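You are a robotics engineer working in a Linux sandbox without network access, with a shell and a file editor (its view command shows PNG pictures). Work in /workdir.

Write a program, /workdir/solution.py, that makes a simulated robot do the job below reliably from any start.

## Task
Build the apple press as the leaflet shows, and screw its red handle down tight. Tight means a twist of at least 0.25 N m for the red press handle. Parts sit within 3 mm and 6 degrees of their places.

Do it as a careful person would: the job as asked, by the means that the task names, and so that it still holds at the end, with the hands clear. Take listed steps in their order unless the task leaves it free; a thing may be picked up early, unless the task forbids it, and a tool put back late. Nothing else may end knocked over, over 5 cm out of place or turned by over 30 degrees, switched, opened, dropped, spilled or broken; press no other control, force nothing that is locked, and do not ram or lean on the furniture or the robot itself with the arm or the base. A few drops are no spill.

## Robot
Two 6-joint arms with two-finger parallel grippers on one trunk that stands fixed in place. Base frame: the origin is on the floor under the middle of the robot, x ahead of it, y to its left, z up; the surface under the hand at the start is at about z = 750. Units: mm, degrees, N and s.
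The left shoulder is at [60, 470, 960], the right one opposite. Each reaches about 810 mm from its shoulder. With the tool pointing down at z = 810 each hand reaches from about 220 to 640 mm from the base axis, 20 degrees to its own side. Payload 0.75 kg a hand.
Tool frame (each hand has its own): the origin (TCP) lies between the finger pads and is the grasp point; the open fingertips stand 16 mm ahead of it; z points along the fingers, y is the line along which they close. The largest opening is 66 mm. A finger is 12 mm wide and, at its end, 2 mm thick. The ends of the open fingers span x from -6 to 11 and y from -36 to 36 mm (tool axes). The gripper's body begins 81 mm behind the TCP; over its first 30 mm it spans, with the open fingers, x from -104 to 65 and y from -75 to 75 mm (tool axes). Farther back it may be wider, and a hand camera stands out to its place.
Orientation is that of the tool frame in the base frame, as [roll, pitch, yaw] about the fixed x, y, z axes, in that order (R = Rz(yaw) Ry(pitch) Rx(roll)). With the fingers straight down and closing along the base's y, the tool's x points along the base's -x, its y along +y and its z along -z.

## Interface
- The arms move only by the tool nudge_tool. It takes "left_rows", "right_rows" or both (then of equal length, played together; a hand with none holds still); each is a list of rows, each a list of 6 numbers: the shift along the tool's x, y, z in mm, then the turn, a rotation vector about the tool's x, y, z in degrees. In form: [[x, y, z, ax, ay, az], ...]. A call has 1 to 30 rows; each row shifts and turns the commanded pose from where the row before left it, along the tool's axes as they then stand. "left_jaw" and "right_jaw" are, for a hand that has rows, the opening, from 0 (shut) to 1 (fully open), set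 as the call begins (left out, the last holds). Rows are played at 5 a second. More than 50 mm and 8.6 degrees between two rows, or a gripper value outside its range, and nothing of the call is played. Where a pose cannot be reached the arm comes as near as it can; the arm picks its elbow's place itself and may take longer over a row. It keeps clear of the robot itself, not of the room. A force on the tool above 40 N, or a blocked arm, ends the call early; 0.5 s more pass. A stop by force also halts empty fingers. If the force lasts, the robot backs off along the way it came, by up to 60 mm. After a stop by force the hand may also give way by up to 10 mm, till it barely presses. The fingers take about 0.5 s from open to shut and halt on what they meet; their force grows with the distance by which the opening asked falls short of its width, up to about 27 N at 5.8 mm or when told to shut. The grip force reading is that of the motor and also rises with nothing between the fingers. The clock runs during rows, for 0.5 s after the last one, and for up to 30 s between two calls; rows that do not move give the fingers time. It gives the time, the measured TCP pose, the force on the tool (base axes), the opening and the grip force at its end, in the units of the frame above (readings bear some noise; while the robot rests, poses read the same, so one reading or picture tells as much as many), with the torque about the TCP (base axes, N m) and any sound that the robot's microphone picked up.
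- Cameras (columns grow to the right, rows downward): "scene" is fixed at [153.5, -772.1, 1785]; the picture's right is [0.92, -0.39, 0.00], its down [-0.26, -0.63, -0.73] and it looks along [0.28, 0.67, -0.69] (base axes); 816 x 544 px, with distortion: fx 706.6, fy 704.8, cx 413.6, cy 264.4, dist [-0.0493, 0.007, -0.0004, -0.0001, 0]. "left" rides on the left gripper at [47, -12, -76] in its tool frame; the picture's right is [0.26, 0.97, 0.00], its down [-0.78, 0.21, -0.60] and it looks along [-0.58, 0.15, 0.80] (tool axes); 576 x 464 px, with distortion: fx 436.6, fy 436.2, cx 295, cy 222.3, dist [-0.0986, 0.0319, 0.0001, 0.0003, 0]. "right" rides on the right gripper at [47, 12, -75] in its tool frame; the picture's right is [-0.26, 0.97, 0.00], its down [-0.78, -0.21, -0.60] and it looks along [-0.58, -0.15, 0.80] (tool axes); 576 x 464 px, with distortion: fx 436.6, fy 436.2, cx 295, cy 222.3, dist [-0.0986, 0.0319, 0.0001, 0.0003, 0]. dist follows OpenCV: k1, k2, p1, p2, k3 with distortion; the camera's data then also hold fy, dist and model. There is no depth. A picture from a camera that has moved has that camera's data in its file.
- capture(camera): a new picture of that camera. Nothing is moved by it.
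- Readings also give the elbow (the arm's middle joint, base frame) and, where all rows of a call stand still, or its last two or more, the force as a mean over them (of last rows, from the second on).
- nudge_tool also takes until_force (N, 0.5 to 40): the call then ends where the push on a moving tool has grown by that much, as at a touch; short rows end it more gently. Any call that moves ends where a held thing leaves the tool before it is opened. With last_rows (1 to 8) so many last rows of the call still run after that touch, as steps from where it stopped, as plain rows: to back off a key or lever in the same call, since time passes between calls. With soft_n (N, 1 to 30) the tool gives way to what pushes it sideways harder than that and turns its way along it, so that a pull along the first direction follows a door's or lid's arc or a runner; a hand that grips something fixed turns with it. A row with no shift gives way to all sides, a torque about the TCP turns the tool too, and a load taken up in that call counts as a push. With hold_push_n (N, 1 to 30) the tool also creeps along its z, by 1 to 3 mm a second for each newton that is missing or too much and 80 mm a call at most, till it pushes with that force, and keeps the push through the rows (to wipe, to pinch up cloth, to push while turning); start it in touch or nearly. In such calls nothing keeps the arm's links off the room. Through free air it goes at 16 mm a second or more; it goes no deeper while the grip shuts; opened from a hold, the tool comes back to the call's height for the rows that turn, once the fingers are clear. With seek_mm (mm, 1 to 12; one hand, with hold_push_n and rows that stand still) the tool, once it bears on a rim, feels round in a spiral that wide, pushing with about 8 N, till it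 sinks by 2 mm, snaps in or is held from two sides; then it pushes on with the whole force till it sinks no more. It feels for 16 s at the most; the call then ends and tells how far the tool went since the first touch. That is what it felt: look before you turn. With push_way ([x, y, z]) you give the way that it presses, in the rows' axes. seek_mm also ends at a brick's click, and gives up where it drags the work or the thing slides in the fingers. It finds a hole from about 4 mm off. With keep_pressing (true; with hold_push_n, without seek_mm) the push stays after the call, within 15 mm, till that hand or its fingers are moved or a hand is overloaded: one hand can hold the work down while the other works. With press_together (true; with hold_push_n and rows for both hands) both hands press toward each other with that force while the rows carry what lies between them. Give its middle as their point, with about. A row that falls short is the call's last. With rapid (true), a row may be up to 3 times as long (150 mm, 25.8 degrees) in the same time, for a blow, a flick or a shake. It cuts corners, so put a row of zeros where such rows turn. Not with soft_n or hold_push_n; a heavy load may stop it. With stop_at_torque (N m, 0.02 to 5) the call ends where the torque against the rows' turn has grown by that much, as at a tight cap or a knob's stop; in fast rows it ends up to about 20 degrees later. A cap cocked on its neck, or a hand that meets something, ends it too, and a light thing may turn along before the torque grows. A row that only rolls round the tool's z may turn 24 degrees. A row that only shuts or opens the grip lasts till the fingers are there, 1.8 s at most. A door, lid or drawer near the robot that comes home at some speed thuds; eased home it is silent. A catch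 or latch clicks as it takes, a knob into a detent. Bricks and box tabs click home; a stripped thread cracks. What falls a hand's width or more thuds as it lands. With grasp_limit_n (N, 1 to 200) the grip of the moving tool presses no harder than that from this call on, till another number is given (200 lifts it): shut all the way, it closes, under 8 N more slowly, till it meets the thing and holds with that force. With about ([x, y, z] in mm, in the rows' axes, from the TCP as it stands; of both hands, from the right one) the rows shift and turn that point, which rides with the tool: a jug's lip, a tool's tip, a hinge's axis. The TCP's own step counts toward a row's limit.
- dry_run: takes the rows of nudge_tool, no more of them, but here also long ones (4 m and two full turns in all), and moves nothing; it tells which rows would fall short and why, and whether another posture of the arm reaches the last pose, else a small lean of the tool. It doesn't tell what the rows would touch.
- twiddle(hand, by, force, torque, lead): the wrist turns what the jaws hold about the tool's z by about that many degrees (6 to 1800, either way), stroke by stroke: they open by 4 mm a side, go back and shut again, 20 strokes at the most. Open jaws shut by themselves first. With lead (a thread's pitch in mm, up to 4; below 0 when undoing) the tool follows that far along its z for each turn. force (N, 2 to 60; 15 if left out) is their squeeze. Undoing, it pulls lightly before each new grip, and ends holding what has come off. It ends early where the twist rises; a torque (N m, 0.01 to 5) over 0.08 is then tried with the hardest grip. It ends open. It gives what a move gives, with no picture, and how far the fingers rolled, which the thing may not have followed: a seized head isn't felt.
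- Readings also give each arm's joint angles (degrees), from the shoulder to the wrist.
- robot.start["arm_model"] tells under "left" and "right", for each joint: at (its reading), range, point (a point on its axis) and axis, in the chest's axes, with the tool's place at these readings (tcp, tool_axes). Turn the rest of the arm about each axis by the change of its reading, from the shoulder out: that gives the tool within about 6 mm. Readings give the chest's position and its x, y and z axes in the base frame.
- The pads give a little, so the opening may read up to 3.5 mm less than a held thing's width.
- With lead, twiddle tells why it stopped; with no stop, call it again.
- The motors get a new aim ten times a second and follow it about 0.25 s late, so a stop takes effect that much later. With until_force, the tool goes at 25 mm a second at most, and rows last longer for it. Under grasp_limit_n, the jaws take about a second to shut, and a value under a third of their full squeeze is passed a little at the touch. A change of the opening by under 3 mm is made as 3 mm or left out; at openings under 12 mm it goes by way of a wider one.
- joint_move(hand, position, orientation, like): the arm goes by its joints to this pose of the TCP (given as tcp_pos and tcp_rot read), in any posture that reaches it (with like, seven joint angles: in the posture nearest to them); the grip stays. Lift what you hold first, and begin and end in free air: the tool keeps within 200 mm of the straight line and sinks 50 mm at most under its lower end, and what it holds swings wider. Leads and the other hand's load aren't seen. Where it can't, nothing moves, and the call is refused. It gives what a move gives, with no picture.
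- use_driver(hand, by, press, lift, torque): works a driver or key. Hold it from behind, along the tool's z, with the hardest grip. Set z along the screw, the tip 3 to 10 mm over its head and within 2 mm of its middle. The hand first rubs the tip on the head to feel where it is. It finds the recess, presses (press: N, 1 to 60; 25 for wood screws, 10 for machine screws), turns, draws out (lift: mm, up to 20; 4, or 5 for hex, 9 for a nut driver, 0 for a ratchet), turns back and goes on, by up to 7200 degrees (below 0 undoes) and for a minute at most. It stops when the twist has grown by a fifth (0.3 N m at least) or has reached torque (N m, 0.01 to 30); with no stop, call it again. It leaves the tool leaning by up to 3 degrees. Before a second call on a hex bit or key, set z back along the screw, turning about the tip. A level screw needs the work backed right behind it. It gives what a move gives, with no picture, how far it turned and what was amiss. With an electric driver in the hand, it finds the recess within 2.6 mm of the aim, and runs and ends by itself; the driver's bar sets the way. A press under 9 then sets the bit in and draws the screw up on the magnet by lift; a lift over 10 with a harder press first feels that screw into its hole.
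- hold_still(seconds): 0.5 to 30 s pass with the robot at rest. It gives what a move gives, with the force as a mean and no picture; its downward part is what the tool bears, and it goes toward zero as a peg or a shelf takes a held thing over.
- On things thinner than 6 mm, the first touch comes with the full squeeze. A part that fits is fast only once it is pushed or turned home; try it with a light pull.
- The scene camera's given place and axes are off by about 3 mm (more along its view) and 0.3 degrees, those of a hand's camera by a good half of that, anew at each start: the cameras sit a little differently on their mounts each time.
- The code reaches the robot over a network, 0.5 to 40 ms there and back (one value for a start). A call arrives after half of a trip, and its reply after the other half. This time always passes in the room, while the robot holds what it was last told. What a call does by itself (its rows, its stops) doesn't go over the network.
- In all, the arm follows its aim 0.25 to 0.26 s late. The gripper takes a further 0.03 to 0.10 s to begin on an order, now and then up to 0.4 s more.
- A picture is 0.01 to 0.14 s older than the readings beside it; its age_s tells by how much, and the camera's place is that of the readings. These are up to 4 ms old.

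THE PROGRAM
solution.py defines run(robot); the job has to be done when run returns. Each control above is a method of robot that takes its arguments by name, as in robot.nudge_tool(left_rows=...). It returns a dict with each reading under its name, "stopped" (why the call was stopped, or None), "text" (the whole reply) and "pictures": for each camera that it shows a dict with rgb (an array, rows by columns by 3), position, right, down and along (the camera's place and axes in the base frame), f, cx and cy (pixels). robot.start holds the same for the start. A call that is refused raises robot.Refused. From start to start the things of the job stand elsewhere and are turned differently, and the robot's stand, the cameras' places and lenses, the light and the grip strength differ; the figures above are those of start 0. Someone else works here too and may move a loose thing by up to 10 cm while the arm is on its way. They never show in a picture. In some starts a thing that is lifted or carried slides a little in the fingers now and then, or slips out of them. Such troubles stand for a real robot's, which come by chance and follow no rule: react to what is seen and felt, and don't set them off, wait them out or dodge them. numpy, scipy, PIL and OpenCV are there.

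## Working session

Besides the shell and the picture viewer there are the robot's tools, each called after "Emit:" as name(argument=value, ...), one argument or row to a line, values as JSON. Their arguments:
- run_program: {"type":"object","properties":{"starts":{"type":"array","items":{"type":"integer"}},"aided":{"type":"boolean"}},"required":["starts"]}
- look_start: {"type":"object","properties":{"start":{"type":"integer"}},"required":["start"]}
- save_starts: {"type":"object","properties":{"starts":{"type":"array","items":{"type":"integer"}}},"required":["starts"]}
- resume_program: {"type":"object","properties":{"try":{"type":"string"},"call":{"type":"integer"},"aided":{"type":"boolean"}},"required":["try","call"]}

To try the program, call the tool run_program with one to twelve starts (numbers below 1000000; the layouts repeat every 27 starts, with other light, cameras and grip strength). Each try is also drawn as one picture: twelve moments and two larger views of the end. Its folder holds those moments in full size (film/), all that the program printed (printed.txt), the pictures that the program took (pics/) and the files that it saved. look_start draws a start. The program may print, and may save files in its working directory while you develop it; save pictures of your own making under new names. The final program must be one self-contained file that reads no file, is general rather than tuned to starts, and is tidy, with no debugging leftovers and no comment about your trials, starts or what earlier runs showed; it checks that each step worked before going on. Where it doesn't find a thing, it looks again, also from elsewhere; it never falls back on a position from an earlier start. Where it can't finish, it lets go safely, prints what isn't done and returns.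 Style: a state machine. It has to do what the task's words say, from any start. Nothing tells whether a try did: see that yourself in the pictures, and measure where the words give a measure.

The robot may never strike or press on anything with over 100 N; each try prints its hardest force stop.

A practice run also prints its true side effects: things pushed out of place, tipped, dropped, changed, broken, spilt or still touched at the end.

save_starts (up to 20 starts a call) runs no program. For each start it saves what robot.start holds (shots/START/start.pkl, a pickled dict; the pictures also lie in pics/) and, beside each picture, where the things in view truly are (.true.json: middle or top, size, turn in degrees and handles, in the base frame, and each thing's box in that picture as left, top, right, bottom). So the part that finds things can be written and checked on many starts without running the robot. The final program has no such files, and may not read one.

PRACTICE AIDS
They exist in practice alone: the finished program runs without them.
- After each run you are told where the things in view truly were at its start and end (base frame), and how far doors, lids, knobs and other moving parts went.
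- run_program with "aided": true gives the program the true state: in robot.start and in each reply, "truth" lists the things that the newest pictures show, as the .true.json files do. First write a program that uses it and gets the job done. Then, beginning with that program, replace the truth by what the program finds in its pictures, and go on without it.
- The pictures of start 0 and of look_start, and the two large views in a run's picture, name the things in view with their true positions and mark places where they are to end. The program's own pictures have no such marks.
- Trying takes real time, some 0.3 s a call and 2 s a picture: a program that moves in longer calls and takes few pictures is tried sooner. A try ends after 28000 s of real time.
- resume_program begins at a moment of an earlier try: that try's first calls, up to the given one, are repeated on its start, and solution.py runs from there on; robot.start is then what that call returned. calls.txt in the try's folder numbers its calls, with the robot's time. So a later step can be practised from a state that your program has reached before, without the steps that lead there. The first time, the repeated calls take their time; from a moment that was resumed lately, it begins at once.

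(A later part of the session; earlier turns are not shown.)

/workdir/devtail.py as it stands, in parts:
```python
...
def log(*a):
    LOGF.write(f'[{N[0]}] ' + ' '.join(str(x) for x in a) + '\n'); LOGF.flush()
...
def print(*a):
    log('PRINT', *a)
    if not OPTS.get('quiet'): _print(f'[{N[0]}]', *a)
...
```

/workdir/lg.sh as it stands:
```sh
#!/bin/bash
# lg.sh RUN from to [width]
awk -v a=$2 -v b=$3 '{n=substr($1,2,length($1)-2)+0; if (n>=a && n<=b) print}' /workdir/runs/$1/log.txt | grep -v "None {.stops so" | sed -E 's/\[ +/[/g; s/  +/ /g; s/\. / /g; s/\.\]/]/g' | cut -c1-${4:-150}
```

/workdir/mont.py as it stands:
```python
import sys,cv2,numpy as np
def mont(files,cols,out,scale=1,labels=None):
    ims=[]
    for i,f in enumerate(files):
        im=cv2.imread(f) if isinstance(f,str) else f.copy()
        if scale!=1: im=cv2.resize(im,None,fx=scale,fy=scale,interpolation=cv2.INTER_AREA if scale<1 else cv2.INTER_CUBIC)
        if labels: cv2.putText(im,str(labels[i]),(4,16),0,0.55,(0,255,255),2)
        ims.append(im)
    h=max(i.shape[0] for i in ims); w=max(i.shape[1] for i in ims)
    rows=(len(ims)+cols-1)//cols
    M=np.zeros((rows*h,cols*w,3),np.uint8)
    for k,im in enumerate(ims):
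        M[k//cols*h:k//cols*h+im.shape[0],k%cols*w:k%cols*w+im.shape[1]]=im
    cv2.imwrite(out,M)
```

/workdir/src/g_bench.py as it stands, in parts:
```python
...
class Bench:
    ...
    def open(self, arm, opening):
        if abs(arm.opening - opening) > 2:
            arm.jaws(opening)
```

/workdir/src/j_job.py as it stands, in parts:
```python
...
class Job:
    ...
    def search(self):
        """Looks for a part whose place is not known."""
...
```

Emit:
run_program(
  starts=[66,67,68,70,71,72,73,74,75,76,77,78],
)

```text
start 66: the program ran to its end; ended at 1464 s after 976 calls; force stops 1, the hardest at 40 N; side effects: none; picture: runs/023_start66/film.png
truly, at the start (base frame, mm): steel juice pan middle [494.0, 380.0, 772.0], turned -90.0 degrees; black slotted floor middle [451.0, 554.0, 777.0], turned 77.0 degrees; beech stave middle [313.0, 27.0, 807.0], turned 0.0 degrees; beech stave middle [313.0, -18.0, 807.0], turned 0.0 degrees; beech stave middle [313.0, -63.0, 807.0], turned 0.0 degrees; beech stave middle [313.0, -108.0, 807.0], turned 0.0 degrees; beech stave middle [313.0, -153.0, 807.0], turned 0.0 degrees; beech stave middle [313.0, -198.0, 807.0], turned 0.0 degrees; beech stave middle [368.0, 27.0, 807.0], turned 0.0 degrees; beech stave middle [368.0, -18.0, 807.0], turned 0.0 degrees; beech stave middle [368.0, -63.0, 807.0], turned 0.0 degrees; beech stave middle [368.0, -108.0, 807.0], turned 0.0 degrees; beech stave middle [368.0, -153.0, 807.0], turned 0.0 degrees; beech stave middle [368.0, -198.0, 807.0], turned 0.0 degrees; steel hoop middle [470.0, 4.0, 771.0], turned 175.0 degrees; green press piston middle [482.0, -185.0, 803.0], turned 162.0 degrees
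truly, at the end (base frame, mm): steel juice pan middle [470.0, 180.0, 802.0], turned -90.0 degrees; black slotted floor middle [483.0, 180.0, 811.0], turned 0.0 degrees; beech stave middle [509.0, 135.0, 841.0], turned -60.0 degrees; beech stave middle [535.0, 181.0, 841.0], turned 0.0 degrees; beech stave middle [483.0, 128.0, 841.0], turned 90.0 degrees; beech stave middle [457.0, 135.0, 841.0], turned 60.0 degrees; beech stave middle [483.0, 232.0, 841.0], turned 90.0 degrees; beech stave middle [438.0, 206.0, 841.0], turned -30.0 degrees; beech stave middle [528.0, 155.0, 841.0], turned -30.0 degrees; beech stave middle [528.0, 206.0, 841.0], turned 30.0 degrees; beech stave middle [509.0, 225.0, 841.0], turned 60.0 degrees; beech stave middle [438.0, 154.0, 841.0], turned 31.0 degrees; beech stave middle [431.0, 180.0, 841.0], turned 0.0 degrees; beech stave middle [457.0, 225.0, 841.0], turned 120.0 degrees; steel hoop middle [484.0, 180.0, 879.0], turned 176.0 degrees; green press piston middle [484.0, 180.0, 867.0], turned -135.0 degrees
[47] approach: the pan is not where it was
[181] align: the held stave is not seen
[394] align: the held stave is not seen
[399] align: the held stave is not seen
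[479] align: the held stave is not seen
[792] lower: the handle has met something
[976] The press is built and its handle is tight.
seated 18 troubles 6 real 3294 cpu 148

start 67: the program ran to its end; ended at 716 s after 499 calls; force stops 0; side effects: linen divider1 is still touched; picture: runs/023_start67/film.png
truly, at the start (base frame, mm): steel juice pan middle [572.0, 349.0, 772.0], turned -94.0 degrees; black slotted floor middle [384.0, 536.0, 777.0], turned -164.0 degrees; beech stave middle [313.0, -22.0, 807.0], turned 0.0 degrees; beech stave middle [313.0, -67.0, 807.0], turned 0.0 degrees; beech stave middle [313.0, -112.0, 807.0], turned 0.0 degrees; beech stave middle [313.0, -157.0, 807.0], turned 0.0 degrees; beech stave middle [313.0, -202.0, 807.0], turned 0.0 degrees; beech stave middle [313.0, -247.0, 807.0], turned 0.0 degrees; beech stave middle [368.0, -22.0, 807.0], turned 0.0 degrees; beech stave middle [368.0, -67.0, 807.0], turned 0.0 degrees; beech stave middle [368.0, -112.0, 807.0], turned 0.0 degrees; beech stave middle [368.0, -157.0, 807.0], turned 0.0 degrees; beech stave middle [368.0, -202.0, 807.0], turned 0.0 degrees; beech stave middle [368.0, -247.0, 807.0], turned 0.0 degrees; steel hoop middle [551.0, -55.0, 771.0], turned -90.0 degrees; green press piston middle [503.0, -313.0, 799.0], turned 57.0 degrees
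truly, at the end (base frame, mm): steel juice pan middle [469.0, 129.0, 802.0], turned -87.0 degrees; black slotted floor middle [483.0, 130.0, 811.0], turned 179.0 degrees; beech stave middle [508.0, 85.0, 841.0], turned 119.0 degrees; beech stave middle [528.0, 155.0, 841.0], turned 29.0 degrees; beech stave middle [482.0, 78.0, 841.0], turned 89.0 degrees; beech stave middle [510.0, 175.0, 841.0], turned 59.0 degrees; beech stave middle [313.0, -203.0, 807.0], turned 0.0 degrees; beech stave middle [322.0, -47.0, 825.0], turned -1.0 degrees; beech stave middle [527.0, 103.0, 841.0], turned -31.0 degrees; beech stave middle [535.0, 129.0, 841.0], turned -1.0 degrees; beech stave middle [456.0, 86.0, 841.0], turned 59.0 degrees; beech stave middle [368.0, -158.0, 807.0], turned 0.0 degrees; beech stave middle [368.0, -203.0, 807.0], turned 0.0 degrees; beech stave middle [437.0, 105.0, 841.0], turned 29.0 degrees; steel hoop middle [551.0, -55.0, 771.0], turned -90.0 degrees; green press piston middle [503.0, -314.0, 799.0], turned 57.0 degrees
[456] carry: the right arm was stopped: stopped (right hand): the held thing left the tool; the commanded pose is now the measured one
[472] approach: the stave is not where it was
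[479] approach: the stave is not where it was
[482] plan: no way to take the stave to its place
[491] approach: the stave is not where it was
[493] inspect: the left arm was stopped: stopped (left hand): the arm was blocked (hand on something outside); the commanded pose is now the measured one
[495] plan: no way to take the stave to its place
[497] plan: no way to take the stave to its place
seated 10 troubles 8 real 1593 cpu 110

start 68: the program ran to its end; ended at 1467 s after 1013 calls; force stops 0; side effects: none; picture: runs/023_start68/film.png
truly, at the start (base frame, mm): steel juice pan middle [544.0, 380.0, 772.0], turned -90.0 degrees; black slotted floor middle [442.0, 570.0, 777.0], turned -77.0 degrees; beech stave middle [363.0, 27.0, 807.0], turned 0.0 degrees; beech stave middle [363.0, -18.0, 807.0], turned 0.0 degrees; beech stave middle [363.0, -63.0, 807.0], turned 0.0 degrees; beech stave middle [363.0, -108.0, 807.0], turned 0.0 degrees; beech stave middle [363.0, -153.0, 807.0], turned 0.0 degrees; beech stave middle [363.0, -198.0, 807.0], turned 0.0 degrees; beech stave middle [418.0, 27.0, 807.0], turned 0.0 degrees; beech stave middle [418.0, -18.0, 807.0], turned 0.0 degrees; beech stave middle [418.0, -63.0, 807.0], turned 0.0 degrees; beech stave middle [418.0, -108.0, 807.0], turned 0.0 degrees; beech stave middle [418.0, -153.0, 807.0], turned 0.0 degrees; beech stave middle [418.0, -198.0, 807.0], turned 0.0 degrees; steel hoop middle [568.0, 0.0, 771.0], turned -90.0 degrees; green press piston middle [527.0, -157.0, 803.0], turned -76.0 degrees
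truly, at the end (base frame, mm): steel juice pan middle [519.0, 180.0, 802.0], turned -91.0 degrees; black slotted floor middle [533.0, 180.0, 811.0], turned -92.0 degrees; beech stave middle [579.0, 204.0, 841.0], turned 28.0 degrees; beech stave middle [577.0, 153.0, 841.0], turned -32.0 degrees; beech stave middle [585.0, 178.0, 841.0], turned -2.0 degrees; beech stave middle [561.0, 224.0, 841.0], turned 58.0 degrees; beech stave middle [535.0, 232.0, 841.0], turned 88.0 degrees; beech stave middle [509.0, 226.0, 841.0], turned 119.0 degrees; beech stave middle [558.0, 134.0, 841.0], turned 118.0 degrees; beech stave middle [531.0, 128.0, 841.0], turned 88.0 degrees; beech stave middle [506.0, 136.0, 841.0], turned 58.0 degrees; beech stave middle [487.0, 156.0, 841.0], turned 28.0 degrees; beech stave middle [481.0, 182.0, 841.0], turned -2.0 degrees; steel hoop middle [534.0, 180.0, 879.0], turned -77.0 degrees; green press piston middle [532.0, 180.0, 867.0], turned -5.0 degrees; brass thrust washer middle [533.0, 181.0, 912.0], turned -75.0 degrees
[503] lower: the stave is stuck 13 mm over its place
[1007] The press is built and its handle is tight.
seated 18 troubles 1 real 3307 cpu 138

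start 70: the program ran to its end; ended at 1180 s after 873 calls; force stops 0; side effects: press piston is still touched; picture: runs/023_start70/film.png
truly, at the start (base frame, mm): steel juice pan middle [544.0, 280.0, 772.0], turned -90.0 degrees; black slotted floor middle [388.0, 492.0, 777.0], turned -126.0 degrees; beech stave middle [363.0, -73.0, 807.0], turned 0.0 degrees; beech stave middle [363.0, -118.0, 807.0], turned 0.0 degrees; beech stave middle [363.0, -163.0, 807.0], turned 0.0 degrees; beech stave middle [363.0, -208.0, 807.0], turned 0.0 degrees; beech stave middle [363.0, -253.0, 807.0], turned 0.0 degrees; beech stave middle [363.0, -298.0, 807.0], turned 0.0 degrees; beech stave middle [418.0, -73.0, 807.0], turned 0.0 degrees; beech stave middle [418.0, -118.0, 807.0], turned 0.0 degrees; beech stave middle [418.0, -163.0, 807.0], turned 0.0 degrees; beech stave middle [418.0, -208.0, 807.0], turned 0.0 degrees; beech stave middle [418.0, -253.0, 807.0], turned 0.0 degrees; beech stave middle [418.0, -298.0, 807.0], turned 0.0 degrees; steel hoop middle [515.0, -91.0, 771.0], turned -76.0 degrees; green press piston middle [566.0, -338.0, 803.0], turned -27.0 degrees
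truly, at the end (base frame, mm): steel juice pan middle [519.0, 80.0, 802.0], turned -92.0 degrees; black slotted floor middle [534.0, 80.0, 811.0], turned 179.0 degrees; beech stave middle [578.0, 54.0, 841.0], turned -30.0 degrees; beech stave middle [533.0, 28.0, 841.0], turned 90.0 degrees; beech stave middle [508.0, 125.0, 841.0], turned 119.0 degrees; beech stave middle [534.0, 132.0, 841.0], turned 89.0 degrees; beech stave middle [560.0, 125.0, 841.0], turned 60.0 degrees; beech stave middle [559.0, 35.0, 841.0], turned -60.0 degrees; beech stave middle [578.0, 106.0, 841.0], turned 29.0 degrees; beech stave middle [489.0, 107.0, 841.0], turned -30.0 degrees; beech stave middle [482.0, 81.0, 841.0], turned 0.0 degrees; beech stave middle [507.0, 35.0, 841.0], turned 60.0 degrees; steel hoop middle [534.0, 80.0, 879.0], turned -79.0 degrees; green press piston middle [563.0, -357.0, 833.0], turned -32.0 degrees; brass thrust washer middle [309.0, 115.0, 762.0], turned 24.0 degrees; red press handle middle [348.0, 11.0, 777.0], turned -10.0 degrees
[535] align: the held stave is not seen
[733] align: the held stave is not seen
[849] carry: the left arm was stopped: stopped (right hand): the held thing left the tool; the commanded pose is now the measured one
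[866] carry: no free way for the right arm
[866] carry: no free way for the right arm
[866] carry: no free way for the right arm
[866] carry: no free way for the right arm
[866] carry: no free way for the right arm
seated 15 troubles 8 real 2601 cpu 203

start 71: the program ran to its end; ended at 1111 s after 814 calls; force stops 0; side effects: press hoop is still touched; press hoop does not stay where it was left; picture: runs/023_start71/film.png
truly, at the start (base frame, mm): steel juice pan middle [650.0, 328.0, 772.0], turned 150.0 degrees; black slotted floor middle [419.0, 480.0, 777.0], turned 47.0 degrees; beech stave middle [363.0, -72.0, 807.0], turned 0.0 degrees; beech stave middle [363.0, -117.0, 807.0], turned 0.0 degrees; beech stave middle [363.0, -162.0, 807.0], turned 0.0 degrees; beech stave middle [363.0, -207.0, 807.0], turned 0.0 degrees; beech stave middle [363.0, -252.0, 807.0], turned 0.0 degrees; beech stave middle [363.0, -297.0, 807.0], turned 0.0 degrees; beech stave middle [418.0, -72.0, 807.0], turned 0.0 degrees; beech stave middle [418.0, -117.0, 807.0], turned 0.0 degrees; beech stave middle [418.0, -162.0, 807.0], turned 0.0 degrees; beech stave middle [418.0, -207.0, 807.0], turned 0.0 degrees; beech stave middle [418.0, -252.0, 807.0], turned 0.0 degrees; beech stave middle [418.0, -297.0, 807.0], turned 0.0 degrees; steel hoop middle [568.0, -100.0, 771.0], turned -90.0 degrees; green press piston middle [524.0, -296.0, 803.0], turned 76.0 degrees
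truly, at the end (base frame, mm): steel juice pan middle [519.0, 80.0, 802.0], turned -90.0 degrees; black slotted floor middle [533.0, 80.0, 811.0], turned -1.0 degrees; beech stave middle [578.0, 54.0, 841.0], turned -31.0 degrees; beech stave middle [585.0, 80.0, 841.0], turned -1.0 degrees; beech stave middle [579.0, 106.0, 841.0], turned 29.0 degrees; beech stave middle [508.0, 126.0, 841.0], turned 119.0 degrees; beech stave middle [534.0, 132.0, 841.0], turned 89.0 degrees; beech stave middle [560.0, 125.0, 841.0], turned 59.0 degrees; beech stave middle [559.0, 35.0, 841.0], turned -61.0 degrees; beech stave middle [533.0, 28.0, 841.0], turned 89.0 degrees; beech stave middle [489.0, 107.0, 841.0], turned -31.0 degrees; beech stave middle [481.0, 81.0, 841.0], turned -1.0 degrees; beech stave middle [488.0, 55.0, 841.0], turned 29.0 degrees; beech stave middle [507.0, 36.0, 841.0], turned 59.0 degrees; steel hoop middle [369.0, 38.0, 791.0], turned -65.0 degrees; green press piston middle [524.0, -296.0, 803.0], turned 76.0 degrees
[677] align: the held stave is not seen
[811] redirect: no place for the held hoop
[811] redirect: no place for the held hoop
[811] redirect: no place for the held hoop
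[811] redirect: no place for the held hoop
[811] redirect: no place for the held hoop
[811] redirect: no place for the held hoop
[811] redirect: no place for the held hoop
seated 14 troubles 8 real 2486 cpu 146

start 72: the program ran to its end; ended at 1422 s after 1020 calls; force stops 0; side effects: press handle on the floor; picture: runs/023_start72/film.png
truly, at the start (base frame, mm): steel juice pan middle [586.0, 351.0, 772.0], turned -77.0 degrees; black slotted floor middle [363.0, 475.0, 777.0], turned -90.0 degrees; beech stave middle [313.0, -22.0, 807.0], turned 0.0 degrees; beech stave middle [313.0, -67.0, 807.0], turned 0.0 degrees; beech stave middle [313.0, -112.0, 807.0], turned 0.0 degrees; beech stave middle [313.0, -157.0, 807.0], turned 0.0 degrees; beech stave middle [313.0, -202.0, 807.0], turned 0.0 degrees; beech stave middle [313.0, -247.0, 807.0], turned 0.0 degrees; beech stave middle [368.0, -22.0, 807.0], turned 0.0 degrees; beech stave middle [368.0, -67.0, 807.0], turned 0.0 degrees; beech stave middle [368.0, -112.0, 807.0], turned 0.0 degrees; beech stave middle [368.0, -157.0, 807.0], turned 0.0 degrees; beech stave middle [368.0, -202.0, 807.0], turned 0.0 degrees; beech stave middle [368.0, -247.0, 807.0], turned 0.0 degrees; steel hoop middle [484.0, -65.0, 771.0], turned -173.0 degrees; green press piston middle [544.0, -241.0, 803.0], turned 178.0 degrees
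truly, at the end (base frame, mm): steel juice pan middle [469.0, 130.0, 802.0], turned -92.0 degrees; black slotted floor middle [484.0, 130.0, 811.0], turned -90.0 degrees; beech stave middle [529.0, 105.0, 841.0], turned -30.0 degrees; beech stave middle [509.0, 175.0, 841.0], turned 60.0 degrees; beech stave middle [438.0, 156.0, 841.0], turned -30.0 degrees; beech stave middle [483.0, 183.0, 841.0], turned 90.0 degrees; beech stave middle [484.0, 78.0, 841.0], turned 90.0 degrees; beech stave middle [536.0, 131.0, 841.0], turned 1.0 degrees; beech stave middle [432.0, 130.0, 841.0], turned 0.0 degrees; beech stave middle [457.0, 175.0, 841.0], turned 120.0 degrees; steel hoop middle [485.0, 130.0, 879.0], turned -167.0 degrees; green press piston middle [484.0, 130.0, 867.0], turned -119.0 degrees; brass thrust washer middle [484.0, 131.0, 912.0], turned -2.0 degrees; apple press leaflet middle [754.0, -22.0, 883.0], turned -98.0 degrees; green press stand middle [483.0, 130.0, 846.0], turned -90.0 degrees; blue prep board middle [438.0, 130.0, 765.0], turned -90.0 degrees
[783] lower: the piston is stuck 6 mm over its place
[798] lower: the piston is stuck 78 mm over its place
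[810] lower: the piston is stuck 77 mm over its place
[822] lower: the piston is stuck 76 mm over its place
[866] lower: the piston is stuck 74 mm over its place
[882] lower: the piston is stuck 77 mm over its place
[945] carry: the left arm was stopped: stopped (left hand): the held thing left the tool; the commanded pose is now the measured one
[1015] search: the handle is not found
seated 17 troubles 8 real 3273 cpu 193

start 73: the program ran to its end; ended at 1535 s after 1125 calls; force stops 0; side effects: none; picture: runs/023_start73/film.png
truly, at the start (base frame, mm): steel juice pan middle [544.0, 380.0, 772.0], turned -90.0 degrees; black slotted floor middle [355.0, 385.0, 777.0], turned -177.0 degrees; beech stave middle [363.0, 27.0, 807.0], turned 0.0 degrees; beech stave middle [363.0, -18.0, 807.0], turned 0.0 degrees; beech stave middle [363.0, -63.0, 807.0], turned 0.0 degrees; beech stave middle [363.0, -108.0, 807.0], turned 0.0 degrees; beech stave middle [363.0, -153.0, 807.0], turned 0.0 degrees; beech stave middle [363.0, -198.0, 807.0], turned 0.0 degrees; beech stave middle [418.0, 27.0, 807.0], turned 0.0 degrees; beech stave middle [418.0, -18.0, 807.0], turned 0.0 degrees; beech stave middle [418.0, -63.0, 807.0], turned 0.0 degrees; beech stave middle [418.0, -108.0, 807.0], turned 0.0 degrees; beech stave middle [418.0, -153.0, 807.0], turned 0.0 degrees; beech stave middle [418.0, -198.0, 807.0], turned 0.0 degrees; steel hoop middle [581.0, -62.0, 771.0], turned -4.0 degrees; green press piston middle [537.0, -212.0, 803.0], turned -76.0 degrees
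truly, at the end (base frame, mm): steel juice pan middle [519.0, 180.0, 802.0], turned -91.0 degrees; black slotted floor middle [533.0, 180.0, 811.0], turned -178.0 degrees; beech stave middle [577.0, 207.0, 841.0], turned 32.0 degrees; beech stave middle [534.0, 128.0, 841.0], turned 92.0 degrees; beech stave middle [585.0, 182.0, 841.0], turned 2.0 degrees; beech stave middle [558.0, 226.0, 841.0], turned 62.0 degrees; beech stave middle [532.0, 232.0, 841.0], turned 92.0 degrees; beech stave middle [506.0, 224.0, 841.0], turned 121.0 degrees; beech stave middle [579.0, 155.0, 841.0], turned -28.0 degrees; beech stave middle [560.0, 136.0, 841.0], turned 122.0 degrees; beech stave middle [489.0, 153.0, 841.0], turned 31.0 degrees; beech stave middle [488.0, 205.0, 841.0], turned -29.0 degrees; beech stave middle [482.0, 178.0, 841.0], turned 2.0 degrees; steel hoop middle [534.0, 180.0, 879.0], turned 75.0 degrees; green press piston middle [391.0, -16.0, 821.0], turned -29.0 degrees; brass thrust washer middle [366.0, 81.0, 766.0], turned -8.0 degrees
[231] lower: the stave is stuck 14 mm over its place
[453] align: the held stave is not seen
[561] align: the held stave is not seen
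[846] search: the piston is not found
[914] search: the piston is not found
[983] search: the piston is not found
[1054] search: the piston is not found
[1125] search: the piston is not found
seated 15 troubles 8 real 3287 cpu 255

start 74: the program ran to its end; ended at 1526 s after 1044 calls; force stops 0; side effects: none; picture: runs/023_start74/film.png
truly, at the start (base frame, mm): steel juice pan middle [544.0, 330.0, 772.0], turned -90.0 degrees; black slotted floor middle [361.0, 521.0, 777.0], turned -94.0 degrees; beech stave middle [363.0, -22.0, 807.0], turned 0.0 degrees; beech stave middle [363.0, -67.0, 807.0], turned 0.0 degrees; beech stave middle [363.0, -112.0, 807.0], turned 0.0 degrees; beech stave middle [363.0, -157.0, 807.0], turned 0.0 degrees; beech stave middle [363.0, -202.0, 807.0], turned 0.0 degrees; beech stave middle [363.0, -247.0, 807.0], turned 0.0 degrees; beech stave middle [418.0, -22.0, 807.0], turned 0.0 degrees; beech stave middle [418.0, -67.0, 807.0], turned 0.0 degrees; beech stave middle [418.0, -112.0, 807.0], turned 0.0 degrees; beech stave middle [418.0, -157.0, 807.0], turned 0.0 degrees; beech stave middle [418.0, -202.0, 807.0], turned 0.0 degrees; beech stave middle [418.0, -247.0, 807.0], turned 0.0 degrees; steel hoop middle [556.0, -63.0, 771.0], turned -68.0 degrees; green press piston middle [606.0, -262.0, 803.0], turned -150.0 degrees
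truly, at the end (base frame, mm): steel juice pan middle [519.0, 131.0, 802.0], turned -91.0 degrees; black slotted floor middle [533.0, 131.0, 811.0], turned -91.0 degrees; beech stave middle [558.0, 85.0, 841.0], turned -61.0 degrees; beech stave middle [578.0, 156.0, 841.0], turned 29.0 degrees; beech stave middle [585.0, 130.0, 841.0], turned -1.0 degrees; beech stave middle [487.0, 106.0, 841.0], turned 29.0 degrees; beech stave middle [508.0, 176.0, 841.0], turned 119.0 degrees; beech stave middle [534.0, 182.0, 841.0], turned 89.0 degrees; beech stave middle [577.0, 104.0, 841.0], turned -31.0 degrees; beech stave middle [532.0, 79.0, 841.0], turned 88.0 degrees; beech stave middle [506.0, 86.0, 841.0], turned 59.0 degrees; beech stave middle [488.0, 158.0, 841.0], turned -31.0 degrees; beech stave middle [481.0, 132.0, 841.0], turned -1.0 degrees; steel hoop middle [533.0, 130.0, 879.0], turned -27.0 degrees; green press piston middle [533.0, 131.0, 867.0], turned -93.0 degrees; brass thrust washer middle [533.0, 130.0, 912.0], turned -132.0 degrees
[443] align: the held stave is not seen
[569] align: the held stave is not seen
[1044] The press is built and its handle is tight.
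seated 18 troubles 2 real 3475 cpu 151

start 75: the program ran to its end; ended at 1467 s after 1061 calls; force stops 0; side effects: none; picture: runs/023_start75/film.png
truly, at the start (base frame, mm): steel juice pan middle [689.0, 358.0, 772.0], turned 81.0 degrees; black slotted floor middle [463.0, 475.0, 777.0], turned -90.0 degrees; beech stave middle [413.0, -23.0, 807.0], turned 0.0 degrees; beech stave middle [413.0, -68.0, 807.0], turned 0.0 degrees; beech stave middle [413.0, -113.0, 807.0], turned 0.0 degrees; beech stave middle [413.0, -158.0, 807.0], turned 0.0 degrees; beech stave middle [413.0, -203.0, 807.0], turned 0.0 degrees; beech stave middle [413.0, -248.0, 807.0], turned 0.0 degrees; beech stave middle [468.0, -23.0, 807.0], turned 0.0 degrees; beech stave middle [468.0, -68.0, 807.0], turned 0.0 degrees; beech stave middle [468.0, -113.0, 807.0], turned 0.0 degrees; beech stave middle [468.0, -158.0, 807.0], turned 0.0 degrees; beech stave middle [468.0, -203.0, 807.0], turned 0.0 degrees; beech stave middle [468.0, -248.0, 807.0], turned 0.0 degrees; steel hoop middle [587.0, -38.0, 771.0], turned -80.0 degrees; green press piston middle [630.0, -263.0, 803.0], turned -109.0 degrees
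truly, at the end (base frame, mm): steel juice pan middle [569.0, 130.0, 802.0], turned -90.0 degrees; black slotted floor middle [583.0, 130.0, 811.0], turned -89.0 degrees; beech stave middle [610.0, 86.0, 841.0], turned -59.0 degrees; beech stave middle [584.0, 78.0, 841.0], turned 91.0 degrees; beech stave middle [556.0, 175.0, 841.0], turned 121.0 degrees; beech stave middle [582.0, 182.0, 841.0], turned 91.0 degrees; beech stave middle [627.0, 157.0, 841.0], turned 31.0 degrees; beech stave middle [538.0, 156.0, 841.0], turned -29.0 degrees; beech stave middle [531.0, 130.0, 841.0], turned 1.0 degrees; beech stave middle [538.0, 103.0, 841.0], turned 31.0 degrees; beech stave middle [558.0, 85.0, 841.0], turned 61.0 degrees; steel hoop middle [582.0, 129.0, 879.0], turned -83.0 degrees; green press piston middle [584.0, 130.0, 867.0], turned -76.0 degrees; brass thrust washer middle [583.0, 130.0, 912.0], turned 7.0 degrees; red press handle middle [451.0, 139.0, 777.0], turned 117.0 degrees; blue prep board middle [538.0, 130.0, 765.0], turned -90.0 degrees
[209] lower: stuck on the way
[561] lower: the stave is stuck 11 mm over its place
[570] align: the held stave is not seen
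[639] align: the held stave is not seen
[649] align: the held stave is not seen
[721] align: the held stave is not seen
[847] approach: the hoop is not where it was
[1056] plan: no way to take the handle to its place
seated 17 troubles 8 real 3133 cpu 188

start 76: the program ran to its end; ended at 1588 s after 1084 calls; force stops 0; side effects: none; picture: runs/023_start76/film.png
truly, at the start (base frame, mm): steel juice pan middle [620.0, 325.0, 772.0], turned -72.0 degrees; black slotted floor middle [382.0, 463.0, 777.0], turned 65.0 degrees; beech stave middle [363.0, -72.0, 807.0], turned 0.0 degrees; beech stave middle [363.0, -117.0, 807.0], turned 0.0 degrees; beech stave middle [363.0, -162.0, 807.0], turned 0.0 degrees; beech stave middle [363.0, -207.0, 807.0], turned 0.0 degrees; beech stave middle [363.0, -252.0, 807.0], turned 0.0 degrees; beech stave middle [363.0, -297.0, 807.0], turned 0.0 degrees; beech stave middle [418.0, -72.0, 807.0], turned 0.0 degrees; beech stave middle [418.0, -117.0, 807.0], turned 0.0 degrees; beech stave middle [418.0, -162.0, 807.0], turned 0.0 degrees; beech stave middle [418.0, -207.0, 807.0], turned 0.0 degrees; beech stave middle [418.0, -252.0, 807.0], turned 0.0 degrees; beech stave middle [418.0, -297.0, 807.0], turned 0.0 degrees; steel hoop middle [553.0, -139.0, 771.0], turned 94.0 degrees; green press piston middle [591.0, -333.0, 803.0], turned -18.0 degrees
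truly, at the end (base frame, mm): steel juice pan middle [519.0, 81.0, 802.0], turned -92.0 degrees; black slotted floor middle [533.0, 80.0, 811.0], turned 0.0 degrees; beech stave middle [578.0, 54.0, 841.0], turned -30.0 degrees; beech stave middle [533.0, 28.0, 841.0], turned 90.0 degrees; beech stave middle [585.0, 80.0, 841.0], turned 0.0 degrees; beech stave middle [533.0, 132.0, 841.0], turned 90.0 degrees; beech stave middle [559.0, 35.0, 841.0], turned -60.0 degrees; beech stave middle [578.0, 106.0, 841.0], turned 30.0 degrees; beech stave middle [481.0, 81.0, 841.0], turned 0.0 degrees; beech stave middle [488.0, 54.0, 841.0], turned 30.0 degrees; beech stave middle [507.0, 35.0, 841.0], turned 60.0 degrees; steel hoop middle [534.0, 79.0, 879.0], turned 108.0 degrees; green press piston middle [533.0, 80.0, 867.0], turned 58.0 degrees; brass thrust washer middle [533.0, 80.0, 912.0], turned 148.0 degrees; red press handle middle [533.0, 80.0, 932.0], turned 134.0 degrees
[464] align: the held stave is not seen
[1083] The press is built and its handle is tight.
seated 18 troubles 1 real 3589 cpu 168

start 77: the program ran to its end; ended at 1156 s after 574 calls; force stops 0; side effects: none; picture: runs/023_start77/film.png
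truly, at the start (base frame, mm): steel juice pan middle [633.0, 454.0, 772.0], turned 123.0 degrees; black slotted floor middle [382.0, 530.0, 777.0], turned 110.0 degrees; beech stave middle [363.0, 27.0, 807.0], turned 0.0 degrees; beech stave middle [363.0, -18.0, 807.0], turned 0.0 degrees; beech stave middle [363.0, -63.0, 807.0], turned 0.0 degrees; beech stave middle [363.0, -108.0, 807.0], turned 0.0 degrees; beech stave middle [363.0, -153.0, 807.0], turned 0.0 degrees; beech stave middle [363.0, -198.0, 807.0], turned 0.0 degrees; beech stave middle [418.0, 27.0, 807.0], turned 0.0 degrees; beech stave middle [418.0, -18.0, 807.0], turned 0.0 degrees; beech stave middle [418.0, -63.0, 807.0], turned 0.0 degrees; beech stave middle [418.0, -108.0, 807.0], turned 0.0 degrees; beech stave middle [418.0, -153.0, 807.0], turned 0.0 degrees; beech stave middle [418.0, -198.0, 807.0], turned 0.0 degrees; steel hoop middle [531.0, -16.0, 771.0], turned 17.0 degrees; green press piston middle [606.0, -224.0, 803.0], turned 63.0 degrees
truly, at the end (base frame, mm): steel juice pan middle [517.0, 181.0, 821.0], turned -91.0 degrees; black slotted floor middle [382.0, 530.0, 777.0], turned 110.0 degrees; beech stave middle [363.0, 27.0, 807.0], turned 0.0 degrees; beech stave middle [363.0, -18.0, 807.0], turned 0.0 degrees; beech stave middle [363.0, -63.0, 807.0], turned 0.0 degrees; beech stave middle [363.0, -108.0, 807.0], turned 0.0 degrees; beech stave middle [363.0, -153.0, 807.0], turned 0.0 degrees; beech stave middle [363.0, -198.0, 807.0], turned 0.0 degrees; beech stave middle [418.0, 27.0, 807.0], turned 0.0 degrees; beech stave middle [418.0, -18.0, 807.0], turned 0.0 degrees; beech stave middle [418.0, -63.0, 807.0], turned 0.0 degrees; beech stave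 middle [418.0, -108.0, 807.0], turned 0.0 degrees; beech stave middle [418.0, -153.0, 807.0], turned 0.0 degrees; beech stave middle [418.0, -198.0, 807.0], turned 0.0 degrees; steel hoop middle [531.0, -16.0, 771.0], turned 17.0 degrees; green press piston middle [606.0, -224.0, 803.0], turned 63.0 degrees
[109] check: the pan is not in its place
[283] search: the pan is not found
[354] search: the pan is not found
[428] search: the pan is not found
[499] search: the pan is not found
[572] search: the pan is not found
[572] search: too many tries at the pan
[574] Not in place: pan, floor, stave, stave, stave, stave, stave, stave, stave, stave, stave, stave, stave, stave, hoop, piston, washer, handle.
[574] The handle is not screwed tight.
seated 0 troubles 7 real 2275 cpu 568

start 78: the program ran to its end; ended at 1382 s after 950 calls; force stops 0; side effects: none; picture: runs/023_start78/film.png
truly, at the start (base frame, mm): steel juice pan middle [560.0, 398.0, 772.0], turned -12.0 degrees; black slotted floor middle [336.0, 453.0, 777.0], turned -123.0 degrees; beech stave middle [313.0, -23.0, 807.0], turned 0.0 degrees; beech stave middle [313.0, -68.0, 807.0], turned 0.0 degrees; beech stave middle [313.0, -113.0, 807.0], turned 0.0 degrees; beech stave middle [313.0, -158.0, 807.0], turned 0.0 degrees; beech stave middle [313.0, -203.0, 807.0], turned 0.0 degrees; beech stave middle [313.0, -248.0, 807.0], turned 0.0 degrees; beech stave middle [368.0, -23.0, 807.0], turned 0.0 degrees; beech stave middle [368.0, -68.0, 807.0], turned 0.0 degrees; beech stave middle [368.0, -113.0, 807.0], turned 0.0 degrees; beech stave middle [368.0, -158.0, 807.0], turned 0.0 degrees; beech stave middle [368.0, -203.0, 807.0], turned 0.0 degrees; beech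 stave middle [368.0, -248.0, 807.0], turned 0.0 degrees; steel hoop middle [459.0, -84.0, 771.0], turned -177.0 degrees; green press piston middle [523.0, -278.0, 803.0], turned -134.0 degrees
truly, at the end (base frame, mm): steel juice pan middle [469.0, 130.0, 802.0], turned -90.0 degrees; black slotted floor middle [483.0, 130.0, 811.0], turned 180.0 degrees; beech stave middle [528.0, 104.0, 841.0], turned -30.0 degrees; beech stave middle [483.0, 78.0, 841.0], turned 90.0 degrees; beech stave middle [528.0, 156.0, 841.0], turned 30.0 degrees; beech stave middle [510.0, 175.0, 841.0], turned 59.0 degrees; beech stave middle [431.0, 130.0, 841.0], turned 0.0 degrees; beech stave middle [458.0, 175.0, 841.0], turned 120.0 degrees; beech stave middle [509.0, 85.0, 841.0], turned 120.0 degrees; beech stave middle [457.0, 85.0, 841.0], turned 60.0 degrees; beech stave middle [484.0, 182.0, 841.0], turned 89.0 degrees; beech stave middle [438.0, 104.0, 841.0], turned 30.0 degrees; steel hoop middle [483.0, 130.0, 879.0], turned -176.0 degrees; green press piston middle [484.0, 130.0, 867.0], turned -103.0 degrees; brass thrust washer middle [482.0, 131.0, 912.0], turned 117.0 degrees; red press handle middle [483.0, 130.0, 932.0], turned 179.0 degrees
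[170] lower: the held stave is not seen
[518] align: the held stave is not seen
[946] The press is built and its handle is tight.
seated 18 troubles 2 real 3190 cpu 140
```

```bash
cd /workdir
./lg.sh 023_start77 80 125 140
```

```text
[80] swing l [-15 30 72 -40 90 -71] miss [-0 0.2 0.3 -0 -0.2 -0 ] w3.1
[80] == align seated 0 t 162.3
[82] see r stand n310 s0.80 u2 d417 OK off [-0.5 0.5 -0.3 0.2 -0.1 0 ] sd [0.9 1.1 1 0.3 0.3 0.2]
[82] see r pan n338 s0.85 u3 d266 OK off [2.2 3.4 -2.8 -0.9 -1.9 -3.8] sd [6.3 6.1 8.6 5.3 5.9 5.8]
[83] glide l miss [-0.7 -1 -0.5] [0.1 -0.1 0.3] F [6 -1 -2] w3.1
[83] == lower seated 0 t 164.4
[84] glide l miss [-0.2 -0.7 0.2] [-0.1 0.1 0.1] F [1 0 0] w3.1
[85] glide l miss [-0.5 0.3 -0.1] [-0.3 0.4 -0.1] F [-1 0 -2] w3.1
[86] glide l miss [0.4 0.9 -0.3] [-0.1 0.1 -0.2] F [1 1 0] w3.1
[87] glide l miss [0.5 1.2 -0.1] [0.1 -0 -0.2] F [1 0 -1] w3.1
[88] glide l miss [0.1 0.6 -0.3] [0.1 0.1 -0 ] F [0 0 -1] w3.1
[89] glide l miss [-0.2 0.4 -0.5] [0.1 0.1 -0.1] F [0 0 0] w3.1
[91] see r stand n174 s0.77 u2 d422 OK off [0.3 0.1 -0.1 0.2 -0.2 0 ] sd [0.6 0.7 0.8 0.3 0.2 0.2]
[91] see r pan n360 s0.84 u2 d361 OK off [-0.3 0.5 -0.1 -0 -0.1 -0 ] sd [0.6 0.7 0.9 0.4 0.3 0.3]
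[92] glide l miss [0.4 -0.2 0.9] [0.1 0.1 -0 ] F [1 1 -1] w3.1
[93] glide l miss [-0.7 -0.3 2.7] [-0.5 -0.9 -0.6] F [-2 2 4] w3.1
[94] glide l miss [-0.7 -0.3 2.6] [-0.5 -0.9 -0.6] F [-6 3 4] w3.1
[95] glide l miss [-0.4 1.4 0.7] [-0 -1.9 -2.2] push3 F [-5 2 7] w4.7
[95] height 2.9
[95] == release seated 0 t 178.9
[96] glide l miss [-0.1 -0.7 0.7] [-0.5 -0.8 -0.9] F [-1 1 2] w4.5
[97] jaws l 13.0 -> 13.3
[98] glide l miss [-1 1.1 -1.2] [0.3 -0.5 -0.7] F [0 -1 -3] w13.3
[98] == check seated 0 t 183.7
[100] see r stand n205 s0.78 u4 d424 OK off [0.3 0.4 0.5 0.4 -0.2 0.1] sd [0.5 0.7 0.7 0.3 0.2 0.2]
[100] see r pan n394 s0.42 u21 d391 BAD off [1.7 1 7.3 3.3 2.4 0.9] sd [0.9 1 3.1 1.2 1.2 2 ]
[101] swing l [0 -64 156 0 38 0] miss [0.2 0.2 0.2 -0.5 -0.6 1.2] w13.3
[102] swing r [68 39 85 41 -24 87] miss [-0.2 -0 0.1 -0.3 0.2 0.4] w66.1
[104] see r stand n141 s0.78 u6 d346 OK off [1.9 -0.2 -0 0.3 -0.1 0.1] sd [1 0.7 1 0.2 0.3 0.3]
[104] see r pan n393 s0.44 u13 d317 BAD off [2.1 0.8 11 4.2 5 0 ] sd [1.1 1 5 3 3 3 ]
[105] swing r [30 -55 145 41 -24 88] miss [-0 0.3 0.1 -0.3 -0.5 0.9] w66.1
[106] swing l [-50 23 123 -92 -43 138] miss [-0.2 -0.4 0.4 1.3 0 -1 ] w13.3
[107] jaws l 66.0 -> 65.5
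[109] see l stand n135 s0.32 u7 d231 BAD off [1.7 -0.5 -0.6 0 -0.2 0.1] sd [0.9 0.9 0.8 0.2 0.3 0.3]
[109] see l pan n368 s0.24 u8 d213 BAD off [0.1 1.1 7.6 2.5 6.4 0.1] sd [1.3 1.3 5.1 3 3 3 ]
[109] PRINT check: the pan is not in its place
[109] == recover seated 0 t 200.0
[109] == inspect seated 0 t 200.0
[111] see l stand n135 s0.31 u7 d231 BAD off [1.7 -0.5 -0.6 0 -0.1 -0.1] sd [0.9 0.9 0.8 0.2 0.3 0.3]
[111] see l hoop n95 s0.52 u3 d356 BAD off [0.2 1 -0.5 0.2 -0.3 0.1] sd [1.5 1.3 1.2 0.3 0.3 8 ]
[111] see l handle nothing
[111] == search seated 0 t 201.6
[112] swing l [-40 3 116 -114 -32 -96] miss [-0.1 0.1 -0.2 -0.1 0.4 -0.2] w65.5
[114] see l stand n412 s0.29 u6 d330 BAD off [0.9 -1.2 -1.1 -0.3 -0 0 ] sd [0.7 1 1 0.3 0.3 0.2]
[115] swing l [-40 -11 111 -114 -32 -97] miss [-0.1 0.1 -0.1 -0.3 -0.3 -0.2] w65.5
[116] swing l [65 -64 156 0 38 0] miss [-0.5 0.1 0 0.5 -0.4 -0.5] w65.5
[117] swing r [0 -64 156 0 38 0] miss [0.4 -0.3 0.1 0.1 -0.6 -0.1] w66.1
[120] swing l [-65 -64 156 0 38 0] miss [0.7 -0.3 -0 -1 -0.1 1 ] w65.5
[121] swing r [-65 -64 156 0 38 0] miss [-0.2 0.3 -0.1 0.5 0.3 -0.4] w66.1
[124] swing l [-32 5 110 26 15 157] miss [-0.1 -0.3 0.1 1.3 -0.1 -0.5] w65.5
```

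```bash
cd /workdir && cat show.py && python3 show.py 023_start77 91 100 104 109 cols=2 scale=1
```

```text
"""show.py RUN n1 n2 ... [cols=3 scale=1 gain=1 raw=1]: montage of the pictures of these calls (a:b = range) with overlays"""
import sys,glob,pickle,cv2,numpy as np,os
from mont import mont
run=sorted(glob.glob('/workdir/runs/'+sys.argv[1]+'*'),key=len)[0]; o=dict(a.split('=') for a in sys.argv[2:] if '=' in a); ims=[];labs=[]
fs=sorted(glob.glob(run+'/pics/*.png'),key=lambda f:int(os.path.basename(f).split('_')[0])); caps=[int(l.split()[0]) for l in open(run+'/calls.txt') if 'capture' in l]
ref=[int(l[1:l.index(']')]) for l in open(run+'/log.txt') if 'REFUSED' in l] if os.path.basename(run)[:3]=='015' else []
for r in ref: caps=[c+(c>=r) for c in caps]
pics=dict(zip(caps[::-1],fs[::-1]))
ns=[]
for a in sys.argv[2:]:
    if '=' in a: continue
    if ':' in a: ns+=[n for n in sorted(pics) if int(a.split(':')[0])<=n<=int(a.split(':')[1])]
    else: ns.append(int(a))
S=float(o.get('scale',1)); sh=int(o.get('shift',0))
for n in ns:
    im=cv2.imread(pics[n]); im=np.clip(im*float(o.get('gain',1.3)),0,255).astype(np.uint8); im=cv2.resize(im,None,fx=S,fy=S,interpolation=cv2.INTER_CUBIC if S>1 else cv2.INTER_AREA)
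    for f in glob.glob(f'{run}/ov_{n+sh:04d}_*.pkl') if 'raw' not in o else []:
        for c in pickle.load(open(f,'rb')):
            for u,v,w in c: cv2.circle(im,(int(((u+.5)*S-.5)*8),int(((v+.5)*S-.5)*8)),7,(0,255,255) if w>.4 else (255,0,255),-1,cv2.LINE_AA,3)
    if 'crop' in o:
        x0,y0,x1,y1=[int(int(v)*S) for v in o['crop'].split(',')]; im=im[y0:y1,x0:x1]
    ims.append(im); labs.append(n)
mont(ims,min(len(ims),int(o.get('cols',3))),'/workdir/v/a.png',1,labs)
```

View /workdir/v/a.png

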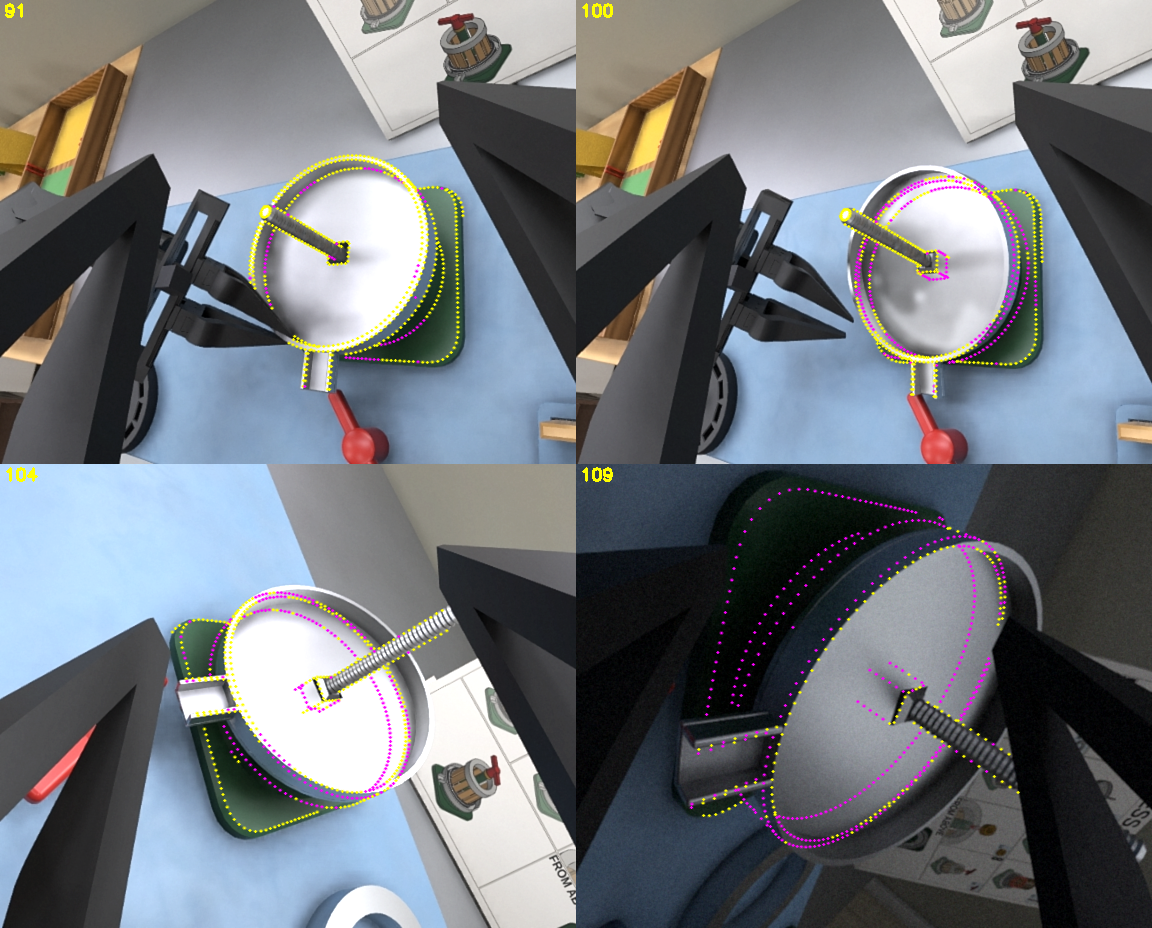

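```bash
cd /workdir && cat > lowers.py <<'E'
import sys,glob,re
# lowers.py RUNPREFIX seatedcount : glides during 'lower' states
for d in sorted(glob.glob(f'/workdir/runs/{sys.argv[1]}*')):
    L=open(d+'/log.txt').read().splitlines(); on=False; out=[]; mv=''
    for l in L:
        if '  move ' in l: mv=l
        if '== ' in l:
            on=l.split()[2]=='lower' and l.split()[4] in sys.argv[2].split(',') and 'final True' in mv
            if on: out.append(' || '+re.search(r'lean \d+',mv).group(0)+' '+l.split()[0])
        elif on and 'glide' in l: last=l; out.append(re.sub(r'\s+',' ',l.split('miss')[1]).replace('. ',' ').replace('[ ','['))
        elif 'placed' in l and out and out[-1][0]!='P' and len(out): out.append('P'+re.sub(r'\s+',' ',l.split('placed')[1]))
    k=int(sys.argv[3]) if len(sys.argv)>3 else 3
    print(d[-7:],[o for o in out if '||' in o][0] if out else '');
    for o in out[-k-1:]: print('   ',o)
E
python3 lowers.py 023 0 2
```

```text
start66  || lean 52 [68]
     [-0.3 -0.4 1 ] [0 0.1 -0.1] F [1 0 0] w2.7
     [-0.3 -1.1 1.1] [0.3 -0.3 -0.2] push3 F [0 -1 8] w2.7
    P [ 0.3 0.7 1.4 -0. -0.2 -0.1]
start67  || lean 52 [67]
     [1.5 -1.2 0.1] [-0.6 -0.8 -0.2] F [7 -8 -6] w2.5
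     [0.1 0.5 0.9] [-0.7 -0.2 0.5] push3 F [0 2 10] w2.5
    P [-0.3 0.8 1.3 -0.1 -0.1 2.1]
start68  || lean 52 [60]
     [0.3 0 -1.4] [-0.2 -0.3 0.1] F [-1 0 -1] w2.9
     [-1.4 0.5 -1.7] [0.6 -0.6 -1.1] push3 F [-3 3 9] w2.4
    P [-0.4 0.5 0.8 -0. 0.2 -0.2]
start70  || lean 52 [64]
     [0.3 -3.6 1.5] [-0.2 0.2 0.7] F [-1 -4 -3] w2.5
     [-0.6 0.8 1.9] [-0.3 -0.5 -0.8] push3 F [-3 2 14] w2.3
    P [ 0.2 0.2 1.1 -0.2 -0.2 -2.2]
start71  || lean 52 [101]
     [0 -0.4 0.9] [0.1 -0.1 -0.1] F [-5 2 0] w2.6
     [-0.2 -0.4 0.5] [0.2 0 0.1] push3 F [-1 1 6] w2.6
    P [ 0.4 0.4 0.9 -0. -0. -0.1]
start72  || lean 52 [68]
     [-0.2 -0.1 0.2] [-0 0.3 0.1] F [1 1 0] w2.9
     [0.5 0.4 1 ] [0.5 -0.4 -0.8] push3 F [-6 2 8] w2.9
    P [ 0.4 0.4 0.9 -0.1 -0.2 -0.9]
start73  || lean 52 [67]
     [0.1 -0.9 0.7] [0.1 0.3 -0.1] F [-5 2 0] w2.6
     [-0.4 0.1 1 ] [0.1 -0.7 -0.6] push3 F [-3 -1 8] w2.6
    P [ 0.2 0.4 1.7 -0.4 -0.2 -0.5]
start74  || lean 52 [72]
     [-0.7 0.5 -0.6] [-0.1 0.3 0.1] F [-3 1 -1] w2.7
     [-0.5 0.9 -0.2] [0.3 -0.6 -0.8] push3 F [-4 2 8] w2.7
    P [-0.1 0.5 0.6 -0.1 -0. -0.3]
start75  || lean 42 [85]
     [1.1 0.6 2.7] [-0.7 0.7 1.4] push3 F [-2 0 5] w4.8
     [1.2 0.6 2.5] [-0.8 0.5 1.1] push3 F [0 1 5] w4.8
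    P [ 0.5 0.3 0.5 -0.2 0. 0.1]
start76  || lean 52 [71]
     [0.5 -0.9 0.5] [-0.3 -0.6 -0.2] F [-2 0 0] w2.4
     [0 0.4 -0.4] [0 -0.8 -0.7] push3 F [2 -1 10] w2.4
    P [-0.3 0.4 1.2 -0.3 0.3 -1. ]
start77  || lean 42 [83]
     [-0.7 -0.3 2.7] [-0.5 -0.9 -0.6] F [-2 2 4] w3.1
     [-0.7 -0.3 2.6] [-0.5 -0.9 -0.6] F [-6 3 4] w3.1
     [-0.4 1.4 0.7] [-0 -1.9 -2.2] push3 F [-5 2 7] w4.7
start78  || lean 52 [59]
     [-0.6 -0.3 -1 ] [-0.3 -0.1 0.4] F [-2 1 -1] w2.6
     [-0.2 -0.6 0.7] [-0.7 0.1 0.6] push3 F [-3 3 7] w2.6
    P [-0.6 0.8 1.5 -0.1 -0.1 0.5]
```

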